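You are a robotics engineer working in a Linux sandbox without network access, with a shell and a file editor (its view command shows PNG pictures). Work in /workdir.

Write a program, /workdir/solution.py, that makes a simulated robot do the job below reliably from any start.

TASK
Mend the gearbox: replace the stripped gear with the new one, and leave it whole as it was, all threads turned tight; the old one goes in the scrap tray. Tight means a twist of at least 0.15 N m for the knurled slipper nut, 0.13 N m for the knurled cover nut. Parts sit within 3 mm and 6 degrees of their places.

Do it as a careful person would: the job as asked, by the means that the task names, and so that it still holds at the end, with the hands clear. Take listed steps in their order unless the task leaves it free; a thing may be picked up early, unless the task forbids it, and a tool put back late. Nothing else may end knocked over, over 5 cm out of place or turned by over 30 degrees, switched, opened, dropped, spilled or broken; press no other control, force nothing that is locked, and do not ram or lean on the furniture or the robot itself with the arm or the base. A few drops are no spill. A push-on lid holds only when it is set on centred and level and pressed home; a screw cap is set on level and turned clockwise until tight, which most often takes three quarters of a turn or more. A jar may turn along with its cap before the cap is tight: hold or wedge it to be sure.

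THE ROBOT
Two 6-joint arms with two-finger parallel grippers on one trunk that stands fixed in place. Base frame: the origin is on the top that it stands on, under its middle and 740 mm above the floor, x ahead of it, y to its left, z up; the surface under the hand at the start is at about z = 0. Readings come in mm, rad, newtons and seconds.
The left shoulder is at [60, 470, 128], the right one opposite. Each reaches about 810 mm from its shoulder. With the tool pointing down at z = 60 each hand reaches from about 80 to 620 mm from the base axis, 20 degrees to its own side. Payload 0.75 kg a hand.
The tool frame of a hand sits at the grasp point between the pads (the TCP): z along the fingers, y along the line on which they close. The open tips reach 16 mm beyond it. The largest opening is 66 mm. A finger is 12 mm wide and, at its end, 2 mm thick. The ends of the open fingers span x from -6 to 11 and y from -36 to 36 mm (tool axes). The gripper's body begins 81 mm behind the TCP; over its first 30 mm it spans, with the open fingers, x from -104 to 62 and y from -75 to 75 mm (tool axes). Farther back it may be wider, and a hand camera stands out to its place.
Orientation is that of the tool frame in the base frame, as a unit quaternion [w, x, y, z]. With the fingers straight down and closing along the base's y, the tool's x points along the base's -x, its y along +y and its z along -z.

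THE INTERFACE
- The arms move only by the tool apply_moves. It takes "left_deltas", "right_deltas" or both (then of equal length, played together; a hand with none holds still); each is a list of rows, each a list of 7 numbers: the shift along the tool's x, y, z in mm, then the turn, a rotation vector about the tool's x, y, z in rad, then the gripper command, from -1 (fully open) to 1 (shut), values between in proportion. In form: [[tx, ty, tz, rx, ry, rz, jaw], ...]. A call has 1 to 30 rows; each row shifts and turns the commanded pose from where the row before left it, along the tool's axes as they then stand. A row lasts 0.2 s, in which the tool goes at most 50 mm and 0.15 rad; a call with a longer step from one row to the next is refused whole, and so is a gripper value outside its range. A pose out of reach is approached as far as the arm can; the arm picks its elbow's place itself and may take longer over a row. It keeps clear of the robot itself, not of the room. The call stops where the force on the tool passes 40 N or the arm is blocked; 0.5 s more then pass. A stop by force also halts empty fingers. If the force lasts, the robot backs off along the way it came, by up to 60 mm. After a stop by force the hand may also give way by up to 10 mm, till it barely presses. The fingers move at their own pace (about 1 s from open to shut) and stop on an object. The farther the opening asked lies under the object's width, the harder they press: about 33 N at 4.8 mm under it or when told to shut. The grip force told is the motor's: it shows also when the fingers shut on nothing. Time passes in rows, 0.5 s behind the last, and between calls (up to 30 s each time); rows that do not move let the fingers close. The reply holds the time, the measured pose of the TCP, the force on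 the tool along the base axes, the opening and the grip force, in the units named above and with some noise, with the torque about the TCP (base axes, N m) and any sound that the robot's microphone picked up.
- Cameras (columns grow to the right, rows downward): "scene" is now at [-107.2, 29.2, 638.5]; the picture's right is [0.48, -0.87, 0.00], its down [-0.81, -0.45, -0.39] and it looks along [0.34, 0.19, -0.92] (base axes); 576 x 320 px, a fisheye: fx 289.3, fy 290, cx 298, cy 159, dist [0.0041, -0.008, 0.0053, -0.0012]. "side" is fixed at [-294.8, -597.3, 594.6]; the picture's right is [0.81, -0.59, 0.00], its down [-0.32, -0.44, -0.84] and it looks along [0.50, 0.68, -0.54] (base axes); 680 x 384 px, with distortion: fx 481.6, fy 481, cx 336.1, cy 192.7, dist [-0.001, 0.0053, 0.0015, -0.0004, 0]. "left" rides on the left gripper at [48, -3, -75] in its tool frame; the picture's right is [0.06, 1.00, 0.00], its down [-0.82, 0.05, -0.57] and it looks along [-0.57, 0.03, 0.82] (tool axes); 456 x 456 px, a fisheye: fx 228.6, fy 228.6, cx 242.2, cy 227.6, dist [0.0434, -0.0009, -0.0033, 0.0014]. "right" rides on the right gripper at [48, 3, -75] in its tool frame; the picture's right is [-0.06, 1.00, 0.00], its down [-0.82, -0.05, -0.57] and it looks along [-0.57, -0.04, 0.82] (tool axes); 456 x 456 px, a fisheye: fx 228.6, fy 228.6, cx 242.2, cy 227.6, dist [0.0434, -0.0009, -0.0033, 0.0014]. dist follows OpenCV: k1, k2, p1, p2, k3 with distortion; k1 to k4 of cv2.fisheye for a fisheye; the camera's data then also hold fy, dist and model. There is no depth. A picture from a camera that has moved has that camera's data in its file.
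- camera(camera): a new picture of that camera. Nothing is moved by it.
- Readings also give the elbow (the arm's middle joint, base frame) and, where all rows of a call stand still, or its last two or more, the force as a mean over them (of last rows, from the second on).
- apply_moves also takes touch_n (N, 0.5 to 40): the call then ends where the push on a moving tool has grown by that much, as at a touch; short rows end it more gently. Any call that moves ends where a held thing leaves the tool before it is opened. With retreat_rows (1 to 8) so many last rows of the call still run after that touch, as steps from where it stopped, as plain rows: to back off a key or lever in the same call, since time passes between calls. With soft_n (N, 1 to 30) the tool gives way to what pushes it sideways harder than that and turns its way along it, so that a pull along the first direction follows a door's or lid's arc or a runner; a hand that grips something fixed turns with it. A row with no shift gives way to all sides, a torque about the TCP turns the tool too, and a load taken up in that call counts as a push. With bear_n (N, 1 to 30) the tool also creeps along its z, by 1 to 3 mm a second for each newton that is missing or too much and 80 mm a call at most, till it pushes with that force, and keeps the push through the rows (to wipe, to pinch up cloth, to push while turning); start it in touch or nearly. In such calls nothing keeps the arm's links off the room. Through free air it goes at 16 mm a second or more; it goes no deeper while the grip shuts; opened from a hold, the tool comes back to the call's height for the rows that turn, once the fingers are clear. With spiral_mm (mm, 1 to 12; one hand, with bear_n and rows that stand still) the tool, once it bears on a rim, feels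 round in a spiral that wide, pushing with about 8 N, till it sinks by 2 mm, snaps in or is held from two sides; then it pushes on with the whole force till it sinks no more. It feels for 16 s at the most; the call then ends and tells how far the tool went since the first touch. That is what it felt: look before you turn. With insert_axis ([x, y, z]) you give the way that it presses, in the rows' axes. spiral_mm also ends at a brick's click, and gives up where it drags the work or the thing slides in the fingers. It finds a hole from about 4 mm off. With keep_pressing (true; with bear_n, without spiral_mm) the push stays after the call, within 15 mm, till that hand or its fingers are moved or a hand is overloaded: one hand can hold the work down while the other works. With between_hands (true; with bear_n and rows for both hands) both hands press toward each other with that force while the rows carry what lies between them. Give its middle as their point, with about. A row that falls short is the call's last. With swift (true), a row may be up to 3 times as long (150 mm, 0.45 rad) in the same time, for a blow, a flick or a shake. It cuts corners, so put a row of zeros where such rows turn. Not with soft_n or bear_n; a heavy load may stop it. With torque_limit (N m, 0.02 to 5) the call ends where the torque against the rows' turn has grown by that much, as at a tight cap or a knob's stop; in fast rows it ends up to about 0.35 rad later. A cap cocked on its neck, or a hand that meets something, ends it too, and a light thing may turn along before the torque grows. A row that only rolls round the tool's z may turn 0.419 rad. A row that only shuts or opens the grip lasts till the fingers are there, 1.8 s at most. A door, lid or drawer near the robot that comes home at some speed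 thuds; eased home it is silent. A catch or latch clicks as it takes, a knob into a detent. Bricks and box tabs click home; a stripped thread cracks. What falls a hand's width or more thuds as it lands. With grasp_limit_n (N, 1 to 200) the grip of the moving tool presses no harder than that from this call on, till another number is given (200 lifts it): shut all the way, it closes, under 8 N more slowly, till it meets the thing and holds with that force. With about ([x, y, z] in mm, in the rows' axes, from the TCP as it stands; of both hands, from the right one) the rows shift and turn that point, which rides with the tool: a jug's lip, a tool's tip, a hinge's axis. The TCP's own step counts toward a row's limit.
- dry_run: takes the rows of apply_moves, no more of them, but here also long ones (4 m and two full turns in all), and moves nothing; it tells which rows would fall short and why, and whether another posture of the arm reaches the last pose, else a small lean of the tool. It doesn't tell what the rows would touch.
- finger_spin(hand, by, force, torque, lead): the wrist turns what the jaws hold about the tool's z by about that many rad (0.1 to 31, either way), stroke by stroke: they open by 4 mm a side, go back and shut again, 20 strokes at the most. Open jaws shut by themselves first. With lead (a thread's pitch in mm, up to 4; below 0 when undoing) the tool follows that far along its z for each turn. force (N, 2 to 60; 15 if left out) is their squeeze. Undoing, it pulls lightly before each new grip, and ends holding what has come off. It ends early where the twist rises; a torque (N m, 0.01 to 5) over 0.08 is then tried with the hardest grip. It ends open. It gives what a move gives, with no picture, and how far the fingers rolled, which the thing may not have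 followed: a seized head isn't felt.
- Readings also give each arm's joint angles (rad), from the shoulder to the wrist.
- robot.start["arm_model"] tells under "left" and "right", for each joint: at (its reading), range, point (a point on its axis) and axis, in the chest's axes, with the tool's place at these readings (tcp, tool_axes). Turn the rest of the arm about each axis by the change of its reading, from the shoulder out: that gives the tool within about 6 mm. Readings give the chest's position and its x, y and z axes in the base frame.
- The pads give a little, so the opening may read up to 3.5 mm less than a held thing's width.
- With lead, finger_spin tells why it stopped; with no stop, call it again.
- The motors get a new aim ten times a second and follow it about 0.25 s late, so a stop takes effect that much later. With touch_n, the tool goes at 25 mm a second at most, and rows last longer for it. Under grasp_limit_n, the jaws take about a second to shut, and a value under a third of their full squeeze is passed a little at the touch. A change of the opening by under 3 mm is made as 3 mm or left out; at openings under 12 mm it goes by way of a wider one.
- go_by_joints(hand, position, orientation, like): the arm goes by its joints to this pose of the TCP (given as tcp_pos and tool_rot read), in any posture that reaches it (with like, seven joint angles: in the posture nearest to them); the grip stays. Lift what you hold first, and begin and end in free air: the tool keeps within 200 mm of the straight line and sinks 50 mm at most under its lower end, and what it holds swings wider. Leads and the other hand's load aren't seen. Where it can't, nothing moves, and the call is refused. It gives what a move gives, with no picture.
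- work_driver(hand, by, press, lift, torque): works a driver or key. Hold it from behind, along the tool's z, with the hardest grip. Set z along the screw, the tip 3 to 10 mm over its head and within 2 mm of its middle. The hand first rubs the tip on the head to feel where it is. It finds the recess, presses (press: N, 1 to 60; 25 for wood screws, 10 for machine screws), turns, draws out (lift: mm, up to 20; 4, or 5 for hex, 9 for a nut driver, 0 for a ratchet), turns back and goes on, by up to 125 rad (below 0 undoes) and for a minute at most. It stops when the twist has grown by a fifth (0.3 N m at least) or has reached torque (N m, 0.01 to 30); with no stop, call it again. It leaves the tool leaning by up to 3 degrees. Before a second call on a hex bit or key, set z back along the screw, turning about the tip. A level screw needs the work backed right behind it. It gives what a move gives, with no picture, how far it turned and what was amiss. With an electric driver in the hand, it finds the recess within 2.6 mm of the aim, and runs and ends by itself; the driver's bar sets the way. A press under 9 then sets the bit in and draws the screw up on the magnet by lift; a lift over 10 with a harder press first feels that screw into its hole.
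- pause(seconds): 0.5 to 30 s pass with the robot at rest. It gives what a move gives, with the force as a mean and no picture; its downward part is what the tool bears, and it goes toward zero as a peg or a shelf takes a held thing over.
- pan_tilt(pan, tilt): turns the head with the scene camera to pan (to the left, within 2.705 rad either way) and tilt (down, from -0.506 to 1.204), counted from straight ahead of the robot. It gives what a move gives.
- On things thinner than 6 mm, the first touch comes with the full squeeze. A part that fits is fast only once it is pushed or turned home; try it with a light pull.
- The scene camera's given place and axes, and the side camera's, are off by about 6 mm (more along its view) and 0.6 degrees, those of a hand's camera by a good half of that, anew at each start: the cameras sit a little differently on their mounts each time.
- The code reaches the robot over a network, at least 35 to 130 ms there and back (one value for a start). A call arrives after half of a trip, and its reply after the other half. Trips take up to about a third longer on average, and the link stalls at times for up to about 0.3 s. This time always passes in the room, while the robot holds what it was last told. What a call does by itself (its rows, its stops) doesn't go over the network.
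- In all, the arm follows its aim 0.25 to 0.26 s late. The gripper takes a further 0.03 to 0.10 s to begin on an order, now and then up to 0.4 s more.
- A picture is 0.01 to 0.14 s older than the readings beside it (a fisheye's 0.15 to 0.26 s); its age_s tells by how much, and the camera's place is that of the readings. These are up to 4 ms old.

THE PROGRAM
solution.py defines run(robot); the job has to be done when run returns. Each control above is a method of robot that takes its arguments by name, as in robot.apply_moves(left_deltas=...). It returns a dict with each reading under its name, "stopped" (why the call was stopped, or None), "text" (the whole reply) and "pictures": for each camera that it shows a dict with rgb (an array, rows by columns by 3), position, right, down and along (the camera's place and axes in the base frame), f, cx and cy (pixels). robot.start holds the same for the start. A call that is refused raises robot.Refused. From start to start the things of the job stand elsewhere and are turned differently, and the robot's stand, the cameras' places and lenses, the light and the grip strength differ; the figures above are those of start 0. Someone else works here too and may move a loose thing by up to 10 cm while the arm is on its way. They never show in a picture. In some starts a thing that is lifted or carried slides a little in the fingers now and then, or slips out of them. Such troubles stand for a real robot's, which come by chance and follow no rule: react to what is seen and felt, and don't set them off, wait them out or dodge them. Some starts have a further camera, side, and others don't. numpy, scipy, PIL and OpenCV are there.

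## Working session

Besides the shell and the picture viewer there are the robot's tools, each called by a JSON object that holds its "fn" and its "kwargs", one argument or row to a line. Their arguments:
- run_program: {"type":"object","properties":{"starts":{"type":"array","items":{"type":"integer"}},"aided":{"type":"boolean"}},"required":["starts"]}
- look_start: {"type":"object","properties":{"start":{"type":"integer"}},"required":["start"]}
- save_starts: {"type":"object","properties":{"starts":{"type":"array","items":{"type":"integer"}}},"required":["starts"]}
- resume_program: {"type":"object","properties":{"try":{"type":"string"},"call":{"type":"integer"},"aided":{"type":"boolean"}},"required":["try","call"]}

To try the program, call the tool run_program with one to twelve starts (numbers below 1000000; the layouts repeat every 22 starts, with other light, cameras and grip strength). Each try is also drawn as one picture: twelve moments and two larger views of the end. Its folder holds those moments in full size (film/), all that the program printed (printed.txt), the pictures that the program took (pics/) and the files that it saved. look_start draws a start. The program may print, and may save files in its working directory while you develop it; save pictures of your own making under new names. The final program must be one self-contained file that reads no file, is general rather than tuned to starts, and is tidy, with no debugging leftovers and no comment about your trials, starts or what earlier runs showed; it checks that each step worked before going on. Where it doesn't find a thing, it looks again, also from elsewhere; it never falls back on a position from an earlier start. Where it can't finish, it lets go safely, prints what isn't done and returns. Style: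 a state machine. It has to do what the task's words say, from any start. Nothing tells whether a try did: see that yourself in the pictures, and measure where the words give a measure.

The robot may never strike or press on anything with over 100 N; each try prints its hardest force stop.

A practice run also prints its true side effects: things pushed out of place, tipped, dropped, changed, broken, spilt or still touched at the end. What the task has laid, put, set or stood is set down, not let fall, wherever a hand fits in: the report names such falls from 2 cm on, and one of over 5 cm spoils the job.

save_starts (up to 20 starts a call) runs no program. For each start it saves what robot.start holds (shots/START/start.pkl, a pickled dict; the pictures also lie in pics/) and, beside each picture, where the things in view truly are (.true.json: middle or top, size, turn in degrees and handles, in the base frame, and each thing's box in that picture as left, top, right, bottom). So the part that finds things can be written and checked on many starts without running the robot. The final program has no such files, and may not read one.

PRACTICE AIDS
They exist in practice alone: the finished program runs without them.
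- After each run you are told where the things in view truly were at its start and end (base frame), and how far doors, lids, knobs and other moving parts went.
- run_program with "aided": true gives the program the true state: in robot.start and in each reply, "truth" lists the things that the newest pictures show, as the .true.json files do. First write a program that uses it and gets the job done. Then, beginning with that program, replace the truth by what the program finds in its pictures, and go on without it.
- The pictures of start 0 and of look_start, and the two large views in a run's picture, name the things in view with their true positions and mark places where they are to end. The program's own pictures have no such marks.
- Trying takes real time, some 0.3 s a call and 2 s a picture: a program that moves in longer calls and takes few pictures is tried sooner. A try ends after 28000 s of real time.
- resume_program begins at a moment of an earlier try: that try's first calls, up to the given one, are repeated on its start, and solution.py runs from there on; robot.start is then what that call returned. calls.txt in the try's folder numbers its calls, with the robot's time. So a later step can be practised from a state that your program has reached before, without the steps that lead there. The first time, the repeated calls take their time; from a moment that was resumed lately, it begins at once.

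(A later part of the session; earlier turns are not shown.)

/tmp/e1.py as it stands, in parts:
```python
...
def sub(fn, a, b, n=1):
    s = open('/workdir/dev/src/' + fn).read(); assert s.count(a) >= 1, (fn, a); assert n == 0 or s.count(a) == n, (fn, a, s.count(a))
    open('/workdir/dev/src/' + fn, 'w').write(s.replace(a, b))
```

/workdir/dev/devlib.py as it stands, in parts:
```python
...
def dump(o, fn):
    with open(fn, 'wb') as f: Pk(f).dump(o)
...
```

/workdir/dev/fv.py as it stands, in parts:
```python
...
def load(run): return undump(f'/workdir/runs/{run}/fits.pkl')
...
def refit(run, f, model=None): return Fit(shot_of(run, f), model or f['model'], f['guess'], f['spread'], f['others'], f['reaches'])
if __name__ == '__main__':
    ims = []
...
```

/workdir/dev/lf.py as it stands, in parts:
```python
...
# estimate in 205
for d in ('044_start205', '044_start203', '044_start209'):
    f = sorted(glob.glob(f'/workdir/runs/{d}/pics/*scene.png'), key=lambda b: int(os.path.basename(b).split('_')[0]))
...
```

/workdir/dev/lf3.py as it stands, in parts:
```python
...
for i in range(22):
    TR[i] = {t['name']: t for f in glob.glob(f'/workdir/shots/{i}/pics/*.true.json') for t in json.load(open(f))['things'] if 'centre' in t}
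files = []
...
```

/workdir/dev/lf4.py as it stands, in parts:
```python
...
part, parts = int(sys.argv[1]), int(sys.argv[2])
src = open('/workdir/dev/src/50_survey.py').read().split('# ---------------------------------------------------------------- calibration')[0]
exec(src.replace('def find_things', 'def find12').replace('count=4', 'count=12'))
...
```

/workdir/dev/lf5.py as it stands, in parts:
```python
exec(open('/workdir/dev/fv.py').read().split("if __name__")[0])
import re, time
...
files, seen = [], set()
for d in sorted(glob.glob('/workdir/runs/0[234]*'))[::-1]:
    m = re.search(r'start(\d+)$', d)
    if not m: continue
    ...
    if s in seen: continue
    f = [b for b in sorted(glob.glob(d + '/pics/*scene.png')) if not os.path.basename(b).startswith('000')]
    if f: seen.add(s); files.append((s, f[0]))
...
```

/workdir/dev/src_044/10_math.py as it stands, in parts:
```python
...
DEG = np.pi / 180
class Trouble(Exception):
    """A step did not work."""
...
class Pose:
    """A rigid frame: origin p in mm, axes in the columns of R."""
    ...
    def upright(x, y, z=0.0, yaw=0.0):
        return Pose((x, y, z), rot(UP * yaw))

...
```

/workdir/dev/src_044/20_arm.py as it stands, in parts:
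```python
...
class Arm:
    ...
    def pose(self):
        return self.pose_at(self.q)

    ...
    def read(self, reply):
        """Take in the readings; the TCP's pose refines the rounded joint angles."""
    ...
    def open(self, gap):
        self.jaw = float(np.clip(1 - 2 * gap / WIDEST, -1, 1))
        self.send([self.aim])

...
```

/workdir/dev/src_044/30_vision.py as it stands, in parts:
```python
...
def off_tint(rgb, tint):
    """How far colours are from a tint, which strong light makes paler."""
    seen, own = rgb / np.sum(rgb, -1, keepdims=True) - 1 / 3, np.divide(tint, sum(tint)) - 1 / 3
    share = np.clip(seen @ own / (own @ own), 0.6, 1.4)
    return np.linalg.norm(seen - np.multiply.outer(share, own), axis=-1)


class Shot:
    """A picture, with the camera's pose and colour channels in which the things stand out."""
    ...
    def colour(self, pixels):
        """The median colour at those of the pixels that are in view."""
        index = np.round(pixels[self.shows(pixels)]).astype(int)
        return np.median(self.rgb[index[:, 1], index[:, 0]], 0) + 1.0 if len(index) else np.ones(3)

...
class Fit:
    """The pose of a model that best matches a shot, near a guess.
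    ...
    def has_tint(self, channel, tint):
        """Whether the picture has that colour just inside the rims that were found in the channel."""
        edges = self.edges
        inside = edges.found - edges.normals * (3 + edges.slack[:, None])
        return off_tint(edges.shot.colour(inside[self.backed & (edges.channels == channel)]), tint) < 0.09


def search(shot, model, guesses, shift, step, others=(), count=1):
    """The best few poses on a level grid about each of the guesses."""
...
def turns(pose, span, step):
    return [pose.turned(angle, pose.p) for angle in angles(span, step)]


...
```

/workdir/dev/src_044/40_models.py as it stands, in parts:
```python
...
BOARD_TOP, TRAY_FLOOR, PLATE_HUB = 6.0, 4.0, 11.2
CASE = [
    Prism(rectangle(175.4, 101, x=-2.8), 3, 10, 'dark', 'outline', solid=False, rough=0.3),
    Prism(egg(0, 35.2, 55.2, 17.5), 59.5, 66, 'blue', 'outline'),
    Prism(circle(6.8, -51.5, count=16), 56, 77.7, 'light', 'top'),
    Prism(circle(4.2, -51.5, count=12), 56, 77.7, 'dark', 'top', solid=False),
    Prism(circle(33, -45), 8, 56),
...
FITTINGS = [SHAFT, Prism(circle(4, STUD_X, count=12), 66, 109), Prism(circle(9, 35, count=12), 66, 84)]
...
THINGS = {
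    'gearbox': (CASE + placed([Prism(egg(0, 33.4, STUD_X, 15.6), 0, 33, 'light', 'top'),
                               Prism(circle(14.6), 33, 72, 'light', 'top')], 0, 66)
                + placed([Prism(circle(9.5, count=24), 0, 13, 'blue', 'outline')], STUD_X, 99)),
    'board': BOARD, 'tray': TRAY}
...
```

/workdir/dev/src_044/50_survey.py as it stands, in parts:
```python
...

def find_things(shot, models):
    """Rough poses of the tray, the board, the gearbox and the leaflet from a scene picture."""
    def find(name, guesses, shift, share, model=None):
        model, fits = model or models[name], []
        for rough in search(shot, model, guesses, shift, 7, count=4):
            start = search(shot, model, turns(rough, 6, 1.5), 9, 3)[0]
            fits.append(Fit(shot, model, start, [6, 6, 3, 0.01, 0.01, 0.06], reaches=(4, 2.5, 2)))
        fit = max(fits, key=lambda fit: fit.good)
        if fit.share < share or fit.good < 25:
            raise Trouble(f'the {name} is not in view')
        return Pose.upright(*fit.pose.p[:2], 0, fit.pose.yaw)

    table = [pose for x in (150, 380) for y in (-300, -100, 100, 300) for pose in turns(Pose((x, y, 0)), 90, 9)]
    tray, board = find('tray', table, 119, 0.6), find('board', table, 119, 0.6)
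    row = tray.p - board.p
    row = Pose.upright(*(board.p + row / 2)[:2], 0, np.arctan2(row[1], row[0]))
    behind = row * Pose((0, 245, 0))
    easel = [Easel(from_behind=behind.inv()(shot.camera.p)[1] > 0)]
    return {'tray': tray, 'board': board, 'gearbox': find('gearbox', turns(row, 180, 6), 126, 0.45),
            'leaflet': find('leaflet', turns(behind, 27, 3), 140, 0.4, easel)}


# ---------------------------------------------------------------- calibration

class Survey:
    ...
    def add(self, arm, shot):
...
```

```bash
cd /workdir/dev; cat > lf6.py <<'EOF'
exec(open('/workdir/dev/fv.py').read().split("if __name__")[0])
import re, time
part, parts = int(sys.argv[1]), int(sys.argv[2])
TR = {}
for i in range(22):
    TR[i] = {t['name']: t for f in glob.glob(f'/workdir/shots/{i}/pics/*.true.json') for t in json.load(open(f))['things'] if 'centre' in t}
files, seen = [], set()
for d in sorted(glob.glob('/workdir/runs/0[234]*'))[::-1]:
    m = re.search(r'start(\d+)$', d)
    if not m: continue
    s = int(m.group(1))
    if s in seen: continue
    f = [b for b in sorted(glob.glob(d + '/pics/*scene.png')) if not os.path.basename(b).startswith('000')]
    if f: seen.add(s); files.append((s, f[0]))
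out = []
for s, base in files[part::parts]:
    j = json.load(open(base[:-4] + '.json')); j['rgb'] = np.array(Image.open(base).convert('RGB'))
    shot = Shot(j)
    table = [pose for x in (150, 380) for y in (-300, -100, 100, 300) for pose in turns(Pose((x, y, 0)), 90, 9)]
    for name in ('tray', 'board'):
        gm = THINGS[name]; fits = []
        for rough in search(shot, gm, table, 119, 7, count=12):
            start = search(shot, gm, turns(rough, 6, 1.5), 9, 3)[0]
            fits.append(Fit(shot, gm, start, [6, 6, 3, 0.01, 0.01, 0.06], reaches=(4, 2.5, 2)))
        b4 = max(fits[:4], key=lambda f: f.good)
        riv = [f for f in fits if np.linalg.norm(f.pose.p - b4.pose.p) > 12]
        r = max(riv, key=lambda f: f.good)
        print(s, s % 22, name, 'rank', fits.index(b4), b4.good, b4.count, round(b4.share, 2), 'rival', fits.index(r), r.good, r.count, round(r.share, 2), 'ratio', round(r.good / b4.good, 2), np.round(b4.pose.p[:2]), np.round(r.pose.p[:2]), base[14:], flush=True)
EOF
(OMP_NUM_THREADS=1 timeout 500 python lf6.py 0 2 > /tmp/a0.txt 2>&1 &  OMP_NUM_THREADS=1 timeout 500 python lf6.py 1 2 > /tmp/a1.txt 2>&1; wait); cat /tmp/a0.txt /tmp/a1.txt | sort -k15,15nr | head -24 | cut -c1-150; cat /tmp/a0.txt /tmp/a1.txt | awk '{print $3, $5}' | sort | uniq -c; cat /tmp/a0.txt /tmp/a1.txt | sort -k8,8n | head -8 | cut -c1-110; sed -n 1,45p src/40_models.py
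```

```text
43 21 tray rank 0 32 42 0.76 rival 8 45 52 0.87 ratio 1.41 [ 153. -199.] [162. 283.] 036_start43/pics/005_scene.png
21 21 tray rank 0 29 42 0.69 rival 9 40 52 0.77 ratio 1.38 [ 155. -213.] [167. 275.] 034_start21/pics/005_scene.png
134 2 tray rank 0 32 42 0.76 rival 10 42 52 0.81 ratio 1.31 [ 235. -245.] [158. 273.] 041_start134/pics/005_scene.png
2 2 tray rank 0 32 42 0.76 rival 9 42 52 0.81 ratio 1.31 [ 223. -238.] [158. 275.] 033_start2/pics/005_scene.png
200 2 tray rank 0 32 42 0.76 rival 10 42 52 0.81 ratio 1.31 [ 214. -247.] [141. 250.] 044_start200/pics/005_scene.png
24 2 tray rank 0 32 42 0.76 rival 9 42 52 0.81 ratio 1.31 [ 210. -238.] [141. 275.] 039_start24/pics/005_scene.png
39 17 tray rank 0 32 42 0.76 rival 10 42 52 0.81 ratio 1.31 [ 143. -220.] [156. 275.] 039_start39/pics/005_scene.png
47 3 tray rank 0 32 42 0.76 rival 9 41 52 0.79 ratio 1.28 [ 146. -219.] [128. 268.] 036_start47/pics/005_scene.png
113 3 tray rank 0 32 42 0.76 rival 10 40 52 0.77 ratio 1.25 [ 135. -223.] [114. 262.] 040_start113/pics/005_scene.png
191 15 tray rank 0 32 52 0.62 rival 11 39 52 0.75 ratio 1.22 [ 185. -258.] [123. 235.] 043_start191/pics/005_scene.png
153 21 tray rank 0 33 42 0.79 rival 9 40 52 0.77 ratio 1.21 [ 157. -215.] [170. 256.] 041_start153/pics/005_scene.png
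65 21 tray rank 0 36 42 0.86 rival 10 41 52 0.79 ratio 1.14 [ 159. -218.] [169. 274.] 038_start65/pics/005_scene.png
184 8 tray rank 0 36 52 0.69 rival 11 39 52 0.75 ratio 1.08 [ 166. -201.] [142. 291.] 043_start184/pics/005_scene.png
26 4 tray rank 0 39 52 0.75 rival 7 42 52 0.81 ratio 1.08 [ 202. -246.] [174. 287.] 036_start26/pics/005_scene.png
35 13 tray rank 0 42 42 1.0 rival 10 45 52 0.87 ratio 1.07 [440. 181.] [ 401. -328.] 040_start35/pics/005_scene.png
54 10 tray rank 0 42 52 0.81 rival 9 45 52 0.87 ratio 1.07 [ 218. -286.] [173. 202.] 038_start54/pics/005_scene.png
145 13 tray rank 0 42 42 1.0 rival 9 44 52 0.85 ratio 1.05 [431. 175.] [ 387. -320.] 041_start145/pics/005_scene.png
120 10 tray rank 0 42 52 0.81 rival 9 43 52 0.83 ratio 1.02 [ 212. -296.] [170. 190.] 040_start120/pics/005_scene.png
124 14 tray rank 0 43 52 0.83 rival 7 44 52 0.85 ratio 1.02 [ 199. -237.] [145. 286.] 040_start124/pics/005_scene.png
0 0 tray rank 0 42 52 0.81 rival 9 42 52 0.81 ratio 1.0 [ 109. -228.] [118. 225.] 032_start0/pics/005_scene.png
122 12 tray rank 0 42 52 0.81 rival 9 42 52 0.81 ratio 1.0 [ 164. -230.] [119. 257.] 040_start122/pics/005_scene.png
129 19 tray rank 0 42 52 0.81 rival 8 42 52 0.81 ratio 1.0 [ 145. -254.] [174. 260.] 040_start129/pics/005_scene.png
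136 4 tray rank 0 42 52 0.81 rival 7 42 52 0.81 ratio 1.0 [ 195. -245.] [167. 284.] 041_start136/pics/005_scene.png
164 10 tray rank 0 42 52 0.81 rival 10 42 52 0.81 ratio 1.0 [ 209. -291.] [159. 207.] 042_start164/pics/005_scene.png
     93 board 0
      2 board 1
     94 tray 0
      1 tray 1
191 15 tray rank 0 32 52 0.62 rival 11 39 52 0.75 ratio 1.22 [ 185. -258.] [123. 235.] 043_start191/pics/005_s
184 8 tray rank 0 36 52 0.69 rival 11 39 52 0.75 ratio 1.08 [ 166. -201.] [142. 291.] 043_start184/pics/005_sc
21 21 tray rank 0 29 42 0.69 rival 9 40 52 0.77 ratio 1.38 [ 155. -213.] [167. 275.] 034_start21/pics/005_scen
26 4 tray rank 0 39 52 0.75 rival 7 42 52 0.81 ratio 1.08 [ 202. -246.] [174. 287.] 036_start26/pics/005_scene
113 3 tray rank 0 32 42 0.76 rival 10 40 52 0.77 ratio 1.25 [ 135. -223.] [114. 262.] 040_start113/pics/005_sc
134 2 tray rank 0 32 42 0.76 rival 10 42 52 0.81 ratio 1.31 [ 235. -245.] [158. 273.] 041_start134/pics/005_sc
2 2 tray rank 0 32 42 0.76 rival 9 42 52 0.81 ratio 1.31 [ 223. -238.] [158. 275.] 033_start2/pics/005_scene.p
200 2 tray rank 0 32 42 0.76 rival 10 42 52 0.81 ratio 1.31 [ 214. -247.] [141. 250.] 044_start200/pics/005_sc


# ---------------------------------------------------------------- the things

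STUD_X = 56.0       # the cover's stud, from the shaft along the gearbox
BOARD_TOP, TRAY_FLOOR, PLATE_HUB = 6.0, 4.0, 11.2

CASE = [
    Prism(rectangle(175.4, 101, x=-2.8), 3, 10, 'dark', 'outline', solid=False, rough=0.3),
    Prism(egg(0, 35.2, 55.2, 17.5), 59.5, 66, 'blue', 'outline'),
    Prism(circle(6.8, -51.5, count=16), 56, 77.7, 'light', 'top'),
    Prism(circle(4.2, -51.5, count=12), 56, 77.7, 'dark', 'top', solid=False),
    Prism(circle(33, -45), 8, 56),
    Prism(egg(-3, 24, 42, 22), 8, 60)]
SHAFT = Prism(circle(4, count=12), 66, 131)
FITTINGS = [SHAFT, Prism(circle(4, STUD_X, count=12), 66, 109), Prism(circle(9, 35, count=12), 66, 84)]
COVER = [Prism(egg(0, 32.9, STUD_X, 15.5), 0, 33, 'any', 'top'), Prism(circle(16.2), 33, 69),
         Prism(circle(14.5, count=24), 69, 72.2, 'any', 'top', rough=0.3)]
BOARD = [Prism(rectangle(181, 121), 2, 6, 'yellow', 'outline', solid=False)]
TRAY = [Prism(rectangle(148.6, 109.4, 14), 23, 24.5, 'red', 'far'),
        Prism(rectangle(147, 106.8, 14), 3.8, 5, 'red', 'near', solid=False)]


def placed(model, x, z):
    """The model's pieces moved along x and up."""
    return [Prism((p.points + (x, 0), p.normals), p.foot + z, p.top + z, p.channel, p.rim, p.solid, p.rough)
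            for p in model]


def bore(radius, top, channel='any', x=0.0):
    return Prism(circle(radius, x, count=18), 0, top, channel, 'top', solid=False)


THINGS = {
    'gearbox': (CASE + placed([Prism(egg(0, 33.4, STUD_X, 15.6), 0, 33, 'light', 'top'),
                               Prism(circle(14.6), 33, 72, 'light', 'top')], 0, 66)
                + placed([Prism(circle(9.5, count=24), 0, 13, 'blue', 'outline')], STUD_X, 99)),
    'board': BOARD, 'tray': TRAY}
LEAFLET = [Easel()]

Thread = namedtuple('Thread', 'pitch turns tight')      # turns: from tight till it lies loose on the tip

# A gate is where a part that is lowered may land on something instead of slipping over it: the height of its
# foot there, how far it must sink to be through, the offsets (x, y, twist) at which to try, and whether the part
# is still loose of the shaft there.
```

```bash
cd /workdir/dev; grep -n "tint" src/40_models.py | head; cat > lf7.py <<'EOF'
exec(open('/workdir/dev/fv.py').read().split("if __name__")[0])
import re, time
part, parts = int(sys.argv[1]), int(sys.argv[2])
files, seen = [], set()
for d in sorted(glob.glob('/workdir/runs/0[234]*'))[::-1]:
    m = re.search(r'start(\d+)$', d)
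    if not m: continue
    s = int(m.group(1))
    if s in seen: continue
    f = [b for b in sorted(glob.glob(d + '/pics/*scene.png')) if not os.path.basename(b).startswith('000')]
    if f: seen.add(s); files.append((s, f[0]))
out = []
def col(fit):
    e = fit.edges
    inside = e.found - e.normals * (3 + e.slack[:, None])
    return e.shot.colour(inside[fit.backed])
for s, base in files[part::parts]:
    j = json.load(open(base[:-4] + '.json')); j['rgb'] = np.array(Image.open(base).convert('RGB'))
    shot = Shot(j)
    table = [pose for x in (150, 380) for y in (-300, -100, 100, 300) for pose in turns(Pose((x, y, 0)), 90, 9)]
    for name in ('tray', 'board'):
        gm = THINGS[name]; fits = []
        for rough in search(shot, gm, table, 119, 7, count=16):
            start = search(shot, gm, turns(rough, 6, 1.5), 9, 3)[0]
            fits.append(Fit(shot, gm, start, [6, 6, 3, 0.01, 0.01, 0.06], reaches=(4, 2.5, 2)))
        b4 = max(fits[:4], key=lambda f: f.good)
        out.append((s, name, fits.index(b4), [(f.pose.p[:2], f.pose.yaw, f.good, f.count, col(f) if f.good else np.ones(3)) for f in fits]))
pickle.dump(out, open(f'/tmp/tint{part}.pkl', 'wb'))
EOF
(OMP_NUM_THREADS=1 timeout 500 python lf7.py 0 2 > /tmp/a0.txt 2>&1 &  OMP_NUM_THREADS=1 timeout 500 python lf7.py 1 2 > /tmp/a1.txt 2>&1; wait); cat /tmp/a0.txt /tmp/a1.txt | head
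cat > lf8.py <<'EOF'
exec(open('/workdir/dev/fv.py').read().split("if __name__")[0])
D = pickle.load(open('/tmp/tint0.pkl','rb')) + pickle.load(open('/tmp/tint1.pkl','rb'))
for name in ('tray', 'board'):
    true = np.array([f[i][4] for s, n, i, f in D if n == name]); tint = np.median(true / true.sum(1, keepdims=True), 0)
    print(name, 'tint', np.round(tint * 300), 'off true pct', np.round(np.percentile([off_tint(c, tint) for c in true], [50, 90, 99, 100]), 3))
    riv = [(round(float(off_tint(g[4], tint)), 3), s, k, g[2], f[i][2], np.round(g[4]).tolist()) for s, n, i, f in D if n == name for k, g in enumerate(f) if np.linalg.norm(g[0] - f[i][0]) > 100 and g[2] > 0.7 * f[i][2]]
    print(len(riv), sorted(riv)[:5]); print('best rank', sorted(r[2] for r in riv)[:10], 'max ratio', max([r[3] / r[4] for r in riv] or [0]))
    near = [(round(g[2] / f[i][2], 2), s, k, np.round(np.linalg.norm(g[0] - f[i][0])), round((g[1] - f[i][1]) / DEG)) for s, n, i, f in D if n == name for k, g in enumerate(f) if 6 < np.linalg.norm(g[0] - f[i][0]) <= 100]
    print('near', sorted(near)[::-1][:8])
EOF
python lf8.py
```

```text
63:    def __init__(self, name, model, width, pinch, face, seat, tint, x=0.0, gates=(SHAFT_TIP,), thread=None,
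67:        self.seat, self.tint, self.x, self.gates, self.thread, self.ledge = seat, tint, x, gates, thread, ledge
106:        return fit.share > share and fit.good >= 10 and fit.has_tint(self.model[0].channel, self.tint)
114:    def gear(name, radius, rough, tint):
117:        return Part(name, model, width=55, pinch=(-3.5, 7.5), face=11, seat=74, tint=tint, gates=(SHAFT_TIP, PINION))
121:             width=19, pinch=(3, 13), face=13, seat=99, tint=(38, 86, 177), x=STUD_X, play=10,
124:             width=32.3, pinch=(52, 70), face=33, seat=66, tint=(160, 155, 152), gates=(UNDER_KNOB, STUD_HOLE)),
126:             width=21.8, pinch=(0, 11), face=11, seat=121, tint=(238, 34, 27), play=10,
129:             width=19, pinch=(-0.5, 7), face=7, seat=114, tint=(205, 148, 44)),
131:             width=13.8, pinch=(2.5, 12), face=11.5, seat=101, tint=(45, 130, 50)),
tray tint [236.  39.  26.] off true pct [0.01 0.01 0.02 0.02]
134 [(0.2, 43, 12, 28, 32, [223.0, 170.0, 94.0]), (0.201, 43, 6, 41, 32, [225.0, 171.0, 97.0]), (0.202, 43, 8, 45, 32, [224.0, 171.0, 96.0]), (0.203, 43, 10, 28, 32, [221.0, 169.0, 97.0]), (0.209, 10, 10, 40, 42, [247.0, 192.0, 114.0])]
best rank [6, 7, 7, 7, 7, 7, 8, 8, 8, 8] max ratio 1.40625
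near [(1.06, 191, 5, np.float64(22.0), -3), (0.98, 58, 0, np.float64(8.0), -2), (0.93, 21, 2, np.float64(21.0), 1), (0.9, 21, 1, np.float64(15.0), -3), (0.88, 113, 2, np.float64(17.0), 3), (0.88, 43, 2, np.float64(16.0), 1), (0.85, 26, 3, np.float64(17.0), 1), (0.83, 35, 1, np.float64(16.0), 1)]
board tint [124. 106.  70.] off true pct [0.   0.01 0.03 0.03]
1 [(0.411, 206, 1, 29, 40, [180.0, 30.0, 23.0])]
best rank [1] max ratio 0.725
near [(0.71, 125, 4, np.float64(23.0), 180), (0.71, 35, 3, np.float64(24.0), 0), (0.71, 29, 4, np.float64(24.0), 0), (0.71, 13, 2, np.float64(24.0), 0), (0.69, 145, 3, np.float64(24.0), -180), (0.69, 139, 3, np.float64(25.0), 180), (0.69, 125, 6, np.float64(13.0), 0), (0.69, 115, 5, np.float64(25.0), -180)]
```

```bash
cd /workdir/dev; cat > /tmp/e9.py <<'EOF'
exec(open('/tmp/e1.py').read().split("\nsub(")[0])
sub('50_survey.py', '''    def find(name, guesses, shift, share, model=None):
        model, fits = model or models[name], []
        for rough in search(shot, model, guesses, shift, 7, count=4):
            start = search(shot, model, turns(rough, 6, 1.5), 9, 3)[0]
            fits.append(Fit(shot, model, start, [6, 6, 3, 0.01, 0.01, 0.06], reaches=(4, 2.5, 2)))
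        fit = max(fits, key=lambda fit: fit.good)
        if fit.share < share or fit.good < 25:
            raise Trouble(f'the {name} is not in view')
        return Pose.upright(*fit.pose.p[:2], 0, fit.pose.yaw)
''', '''    def find(name, guesses, shift, share, model=None, tint=None):
        model, fits = model or models[name], []
        for rough in search(shot, model, guesses, shift, 7, count=12):
            start = search(shot, model, turns(rough, 6, 1.5), 9, 3)[0]
            fit = Fit(shot, model, start, [6, 6, 3, 0.01, 0.01, 0.06], reaches=(4, 2.5, 2))
            if fit.share >= share and fit.good >= 25 and (tint is None or fit.has_tint(model[0].channel, tint)):
                fits.append(fit)
        if not fits:
            raise Trouble(f'the {name} is not in view')
        pose = max(fits, key=lambda fit: fit.good).pose
        return Pose.upright(*pose.p[:2], 0, pose.yaw)
''')
sub('50_survey.py', '''    tray, board = find('tray', table, 119, 0.6), find('board', table, 119, 0.6)
''', '''    tray, board = find('tray', table, 119, 0.6, tint=TRAY_TINT), find('board', table, 119, 0.6, tint=BOARD_TINT)
''')
sub('40_models.py', '''BOARD_TOP, TRAY_FLOOR, PLATE_HUB = 6.0, 4.0, 11.2
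''', '''BOARD_TOP, TRAY_FLOOR, PLATE_HUB = 6.0, 4.0, 11.2
BOARD_TINT, TRAY_TINT = (223, 191, 126), (188, 31, 21)
''')
EOF
head -8 /tmp/e1.py | cut -c1-160; python /tmp/e9.py; diff -r src src_044 | head -50; cat lib.py | head -20
```

```text
import re
def sub(fn, a, b, n=1):
    s = open('/workdir/dev/src/' + fn).read(); assert s.count(a) >= 1, (fn, a); assert n == 0 or s.count(a) == n, (fn, a, s.count(a))
    open('/workdir/dev/src/' + fn, 'w').write(s.replace(a, b))
diff -r src/40_models.py src_044/40_models.py
7d6
< BOARD_TINT, TRAY_TINT = (223, 191, 126), (188, 31, 21)
diff -r src/50_survey.py src_044/50_survey.py
7c7
<     def find(name, guesses, shift, share, model=None, tint=None):
---
>     def find(name, guesses, shift, share, model=None):
9c9
<         for rough in search(shot, model, guesses, shift, 7, count=12):
---
>         for rough in search(shot, model, guesses, shift, 7, count=4):
11,14c11,13
<             fit = Fit(shot, model, start, [6, 6, 3, 0.01, 0.01, 0.06], reaches=(4, 2.5, 2))
<             if fit.share >= share and fit.good >= 25 and (tint is None or fit.has_tint(model[0].channel, tint)):
<                 fits.append(fit)
<         if not fits:
---
>             fits.append(Fit(shot, model, start, [6, 6, 3, 0.01, 0.01, 0.06], reaches=(4, 2.5, 2)))
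>         fit = max(fits, key=lambda fit: fit.good)
>         if fit.share < share or fit.good < 25:
16,17c15
<         pose = max(fits, key=lambda fit: fit.good).pose
<         return Pose.upright(*pose.p[:2], 0, pose.yaw)
---
>         return Pose.upright(*fit.pose.p[:2], 0, fit.pose.yaw)
20c18
<     tray, board = find('tray', table, 119, 0.6, tint=TRAY_TINT), find('board', table, 119, 0.6, tint=BOARD_TINT)
---
>     tray, board = find('tray', table, 119, 0.6), find('board', table, 119, 0.6)
import glob
_g = globals()
for _f in sorted(glob.glob('/workdir/dev/src/*.py')) + ['/workdir/dev/devlib.py']: exec(compile(open(_f).read(), _f, 'exec'), _g)
```

```bash
cd /workdir/dev; cat > lf4.py <<'EOF'
exec(open('/workdir/dev/fv.py').read().split("if __name__")[0])
import re, time
part, parts = int(sys.argv[1]), int(sys.argv[2])
src = open('/workdir/dev/src_044/50_survey.py').read().split('# ---------------------------------------------------------------- calibration')[0]
exec(src.replace('def find_things', 'def find_old'))
files, seen = [], set()
for d in sorted(glob.glob('/workdir/runs/0[234]*'))[::-1]:
    m = re.search(r'start(\d+)$', d)
    if not m: continue
    s = int(m.group(1))
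    f = [b for b in sorted(glob.glob(d + '/pics/*scene.png'), key=lambda b: int(os.path.basename(b).split('_')[0])) if not os.path.basename(b).startswith('000')]
    if f and s not in seen: seen.add(s); files.append((s, f[0], 0))
    files += [(s, b, 1) for b in f[1:] if d[14:17] >= '036']
n = 0; tt = []
def tr(f, shot, models):
    try: return f(shot, models)
    except Trouble as e: return str(e)
bare = CASE + FITTINGS
for s, base, later in files[part::parts]:
    j = json.load(open(base[:-4] + '.json')); j['rgb'] = np.array(Image.open(base).convert('RGB'))
    shot = Shot(j)
    models = {**THINGS, 'gearbox': bare} if later else THINGS
    A = tr(find_old, shot, models); t0 = time.time(); B = tr(find_things, shot, models); tt.append(time.time() - t0); n += 1
    if later: print(s, 'later', base[14:], A if isinstance(A, str) else 'ok', B if isinstance(B, str) else 'ok')
    if isinstance(A, str) or isinstance(B, str):
        if not later: print(s, A if isinstance(A, str) else 'ok', B if isinstance(B, str) else 'ok')
        continue
    for k in A:
        d = np.linalg.norm(A[k].p - B[k].p); dy = (A[k].yaw - B[k].yaw) / DEG
        if d > 0.5 or abs(dy) > 0.3: print(s, k, round(d, 1), round(dy, 1), np.round(A[k].p[:2]), np.round(B[k].p[:2]), flush=True)
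print(n, 'pictures', round(np.mean(tt), 1), 's')
EOF
(OMP_NUM_THREADS=1 timeout 550 python lf4.py 0 2 > /tmp/a0.txt 2>&1 &  OMP_NUM_THREADS=1 timeout 550 python lf4.py 1 2 > /tmp/a1.txt 2>&1; wait); cat /tmp/a0.txt /tmp/a1.txt | cut -c1-150; python - <<'EOF'
import json,glob
T={t['name']: t for f in glob.glob('/workdir/shots/15/pics/*.true.json') for t in json.load(open(f))['things'] if 'centre' in t}
print({k:v['centre'] for k,v in T.items() if 'tray' in k or 'board' in k or 'leaf' in k})
EOF
```

```text
205 leaflet 71.3 0.0 [166. -95.] [ 156. -165.]
191 tray 22.1 3.3 [ 185. -258.] [ 163. -259.]
189 later 043_start189/pics/429_scene.png ok ok
187 later 043_start187/pics/1101_scene.png ok ok
143 leaflet 8.9 0.0 [ 182. -139.] [ 182. -130.]
55 later 040_start55/pics/1038_scene.png ok ok
128 later 040_start128/pics/009_scene.png ok ok
125 later 040_start125/pics/769_scene.png ok ok
125 later 040_start125/pics/783_scene.png ok ok
38 later 039_start38/pics/486_scene.png ok ok
58 later 038_start58/pics/214_scene.png ok ok
58 later 038_start58/pics/236_scene.png ok ok
33 later 036_start33/pics/326_scene.png ok ok
33 later 036_start33/pics/418_scene.png ok ok
26 later 036_start26/pics/427_scene.png ok ok
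26 later 036_start26/pics/479_scene.png ok ok
61 pictures 4.1 s
205 later 044_start205/pics/922_scene.png ok ok
194 later 043_start194/pics/178_scene.png ok ok
138 later 041_start138/pics/864_scene.png ok ok
128 later 040_start128/pics/007_scene.png ok ok
125 later 040_start125/pics/776_scene.png ok ok
125 later 040_start125/pics/790_scene.png ok ok
65 later 038_start65/pics/223_scene.png ok ok
58 later 038_start58/pics/203_scene.png ok ok
58 later 038_start58/pics/225_scene.png ok ok
36 leaflet 5.5 2.1 [421.  73.] [416.  72.]
33 later 036_start33/pics/392_scene.png ok ok
33 later 036_start33/pics/444_scene.png ok ok
26 later 036_start26/pics/401_scene.png ok ok
26 later 036_start26/pics/453_scene.png ok ok
60 pictures 4.0 s
{'leaflet': [375.0, -37.0, 133.0], 'scrap tray': [181.0, -259.0, 14.0], 'ribbed board': [124.0, 244.0, 7.0]}
```

```bash
cd /workdir/dev; cat > /tmp/e10.py <<'EOF'
exec(open('/tmp/e1.py').read().split("\nsub(")[0])
sub('50_survey.py', "model=None, tint=None):", "model=None, tint=None, count=4):")
sub('50_survey.py', "shift, 7, count=12):", "shift, 7, count=count):")
sub('50_survey.py', "140, 0.4, easel)}", "140, 0.4, easel, count=12)}")
EOF
python /tmp/e10.py; sed -n 1,28p src/50_survey.py; ./build.sh; awk 'length>120' /workdir/solution.py | wc -l; python -m py_compile /workdir/solution.py && echo ok
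cat > lf9.py <<'EOF'
exec(open('/workdir/dev/fv.py').read().split("if __name__")[0])
src = open('/workdir/dev/src_044/50_survey.py').read().split('# ---------------------------------------------------------------- calibration')[0]
exec(src.replace('def find_things', 'def find_old'))
for d in ['043_start191', '044_start205', '044_start200', '036_start43', '034_start21', '044_start206', '044_start209']:
    base = f'/workdir/runs/{d}/pics/005_scene.png'
    j = json.load(open(base[:-4] + '.json')); j['rgb'] = np.array(Image.open(base).convert('RGB'))
    A, B = find_old(Shot(j), THINGS), find_things(Shot(j), THINGS)
    print(d, {k: round(float(np.linalg.norm(A[k].p - B[k].p)), 1) for k in A})
EOF
OMP_NUM_THREADS=1 python lf9.py; cp -r src src_045
```

```text
# ---------------------------------------------------------------- finding the things

def find_things(shot, models):
    """Rough poses of the tray, the board, the gearbox and the leaflet from a scene picture."""
    def find(name, guesses, shift, share, model=None, tint=None, count=4):
        model, fits = model or models[name], []
        for rough in search(shot, model, guesses, shift, 7, count=count):
            start = search(shot, model, turns(rough, 6, 1.5), 9, 3)[0]
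            fit = Fit(shot, model, start, [6, 6, 3, 0.01, 0.01, 0.06], reaches=(4, 2.5, 2))
            if fit.share >= share and fit.good >= 25 and (tint is None or fit.has_tint(model[0].channel, tint)):
                fits.append(fit)
        if not fits:
            raise Trouble(f'the {name} is not in view')
        pose = max(fits, key=lambda fit: fit.good).pose
        return Pose.upright(*pose.p[:2], 0, pose.yaw)

    table = [pose for x in (150, 380) for y in (-300, -100, 100, 300) for pose in turns(Pose((x, y, 0)), 90, 9)]
    tray, board = find('tray', table, 119, 0.6, tint=TRAY_TINT), find('board', table, 119, 0.6, tint=BOARD_TINT)
    row = tray.p - board.p
    row = Pose.upright(*(board.p + row / 2)[:2], 0, np.arctan2(row[1], row[0]))
    behind = row * Pose((0, 245, 0))
    easel = [Easel(from_behind=behind.inv()(shot.camera.p)[1] > 0)]
    return {'tray': tray, 'board': board, 'gearbox': find('gearbox', turns(row, 180, 6), 126, 0.45),
            'leaflet': find('leaflet', turns(behind, 27, 3), 140, 0.4, easel, count=12)}


0
ok
043_start191 {'tray': 0.0, 'board': 0.0, 'gearbox': 0.0, 'leaflet': 0.0}
044_start205 {'tray': 0.0, 'board': 0.0, 'gearbox': 0.0, 'leaflet': 71.3}
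044_start200 {'tray': 0.0, 'board': 0.0, 'gearbox': 0.0, 'leaflet': 0.0}
036_start43 {'tray': 0.0, 'board': 0.0, 'gearbox': 0.0, 'leaflet': 0.0}
034_start21 {'tray': 0.0, 'board': 0.0, 'gearbox': 0.0, 'leaflet': 0.0}
044_start206 {'tray': 0.0, 'board': 0.0, 'gearbox': 0.0, 'leaflet': 0.0}
044_start209 {'tray': 0.0, 'board': 0.0, 'gearbox': 0.0, 'leaflet': 0.0}
```

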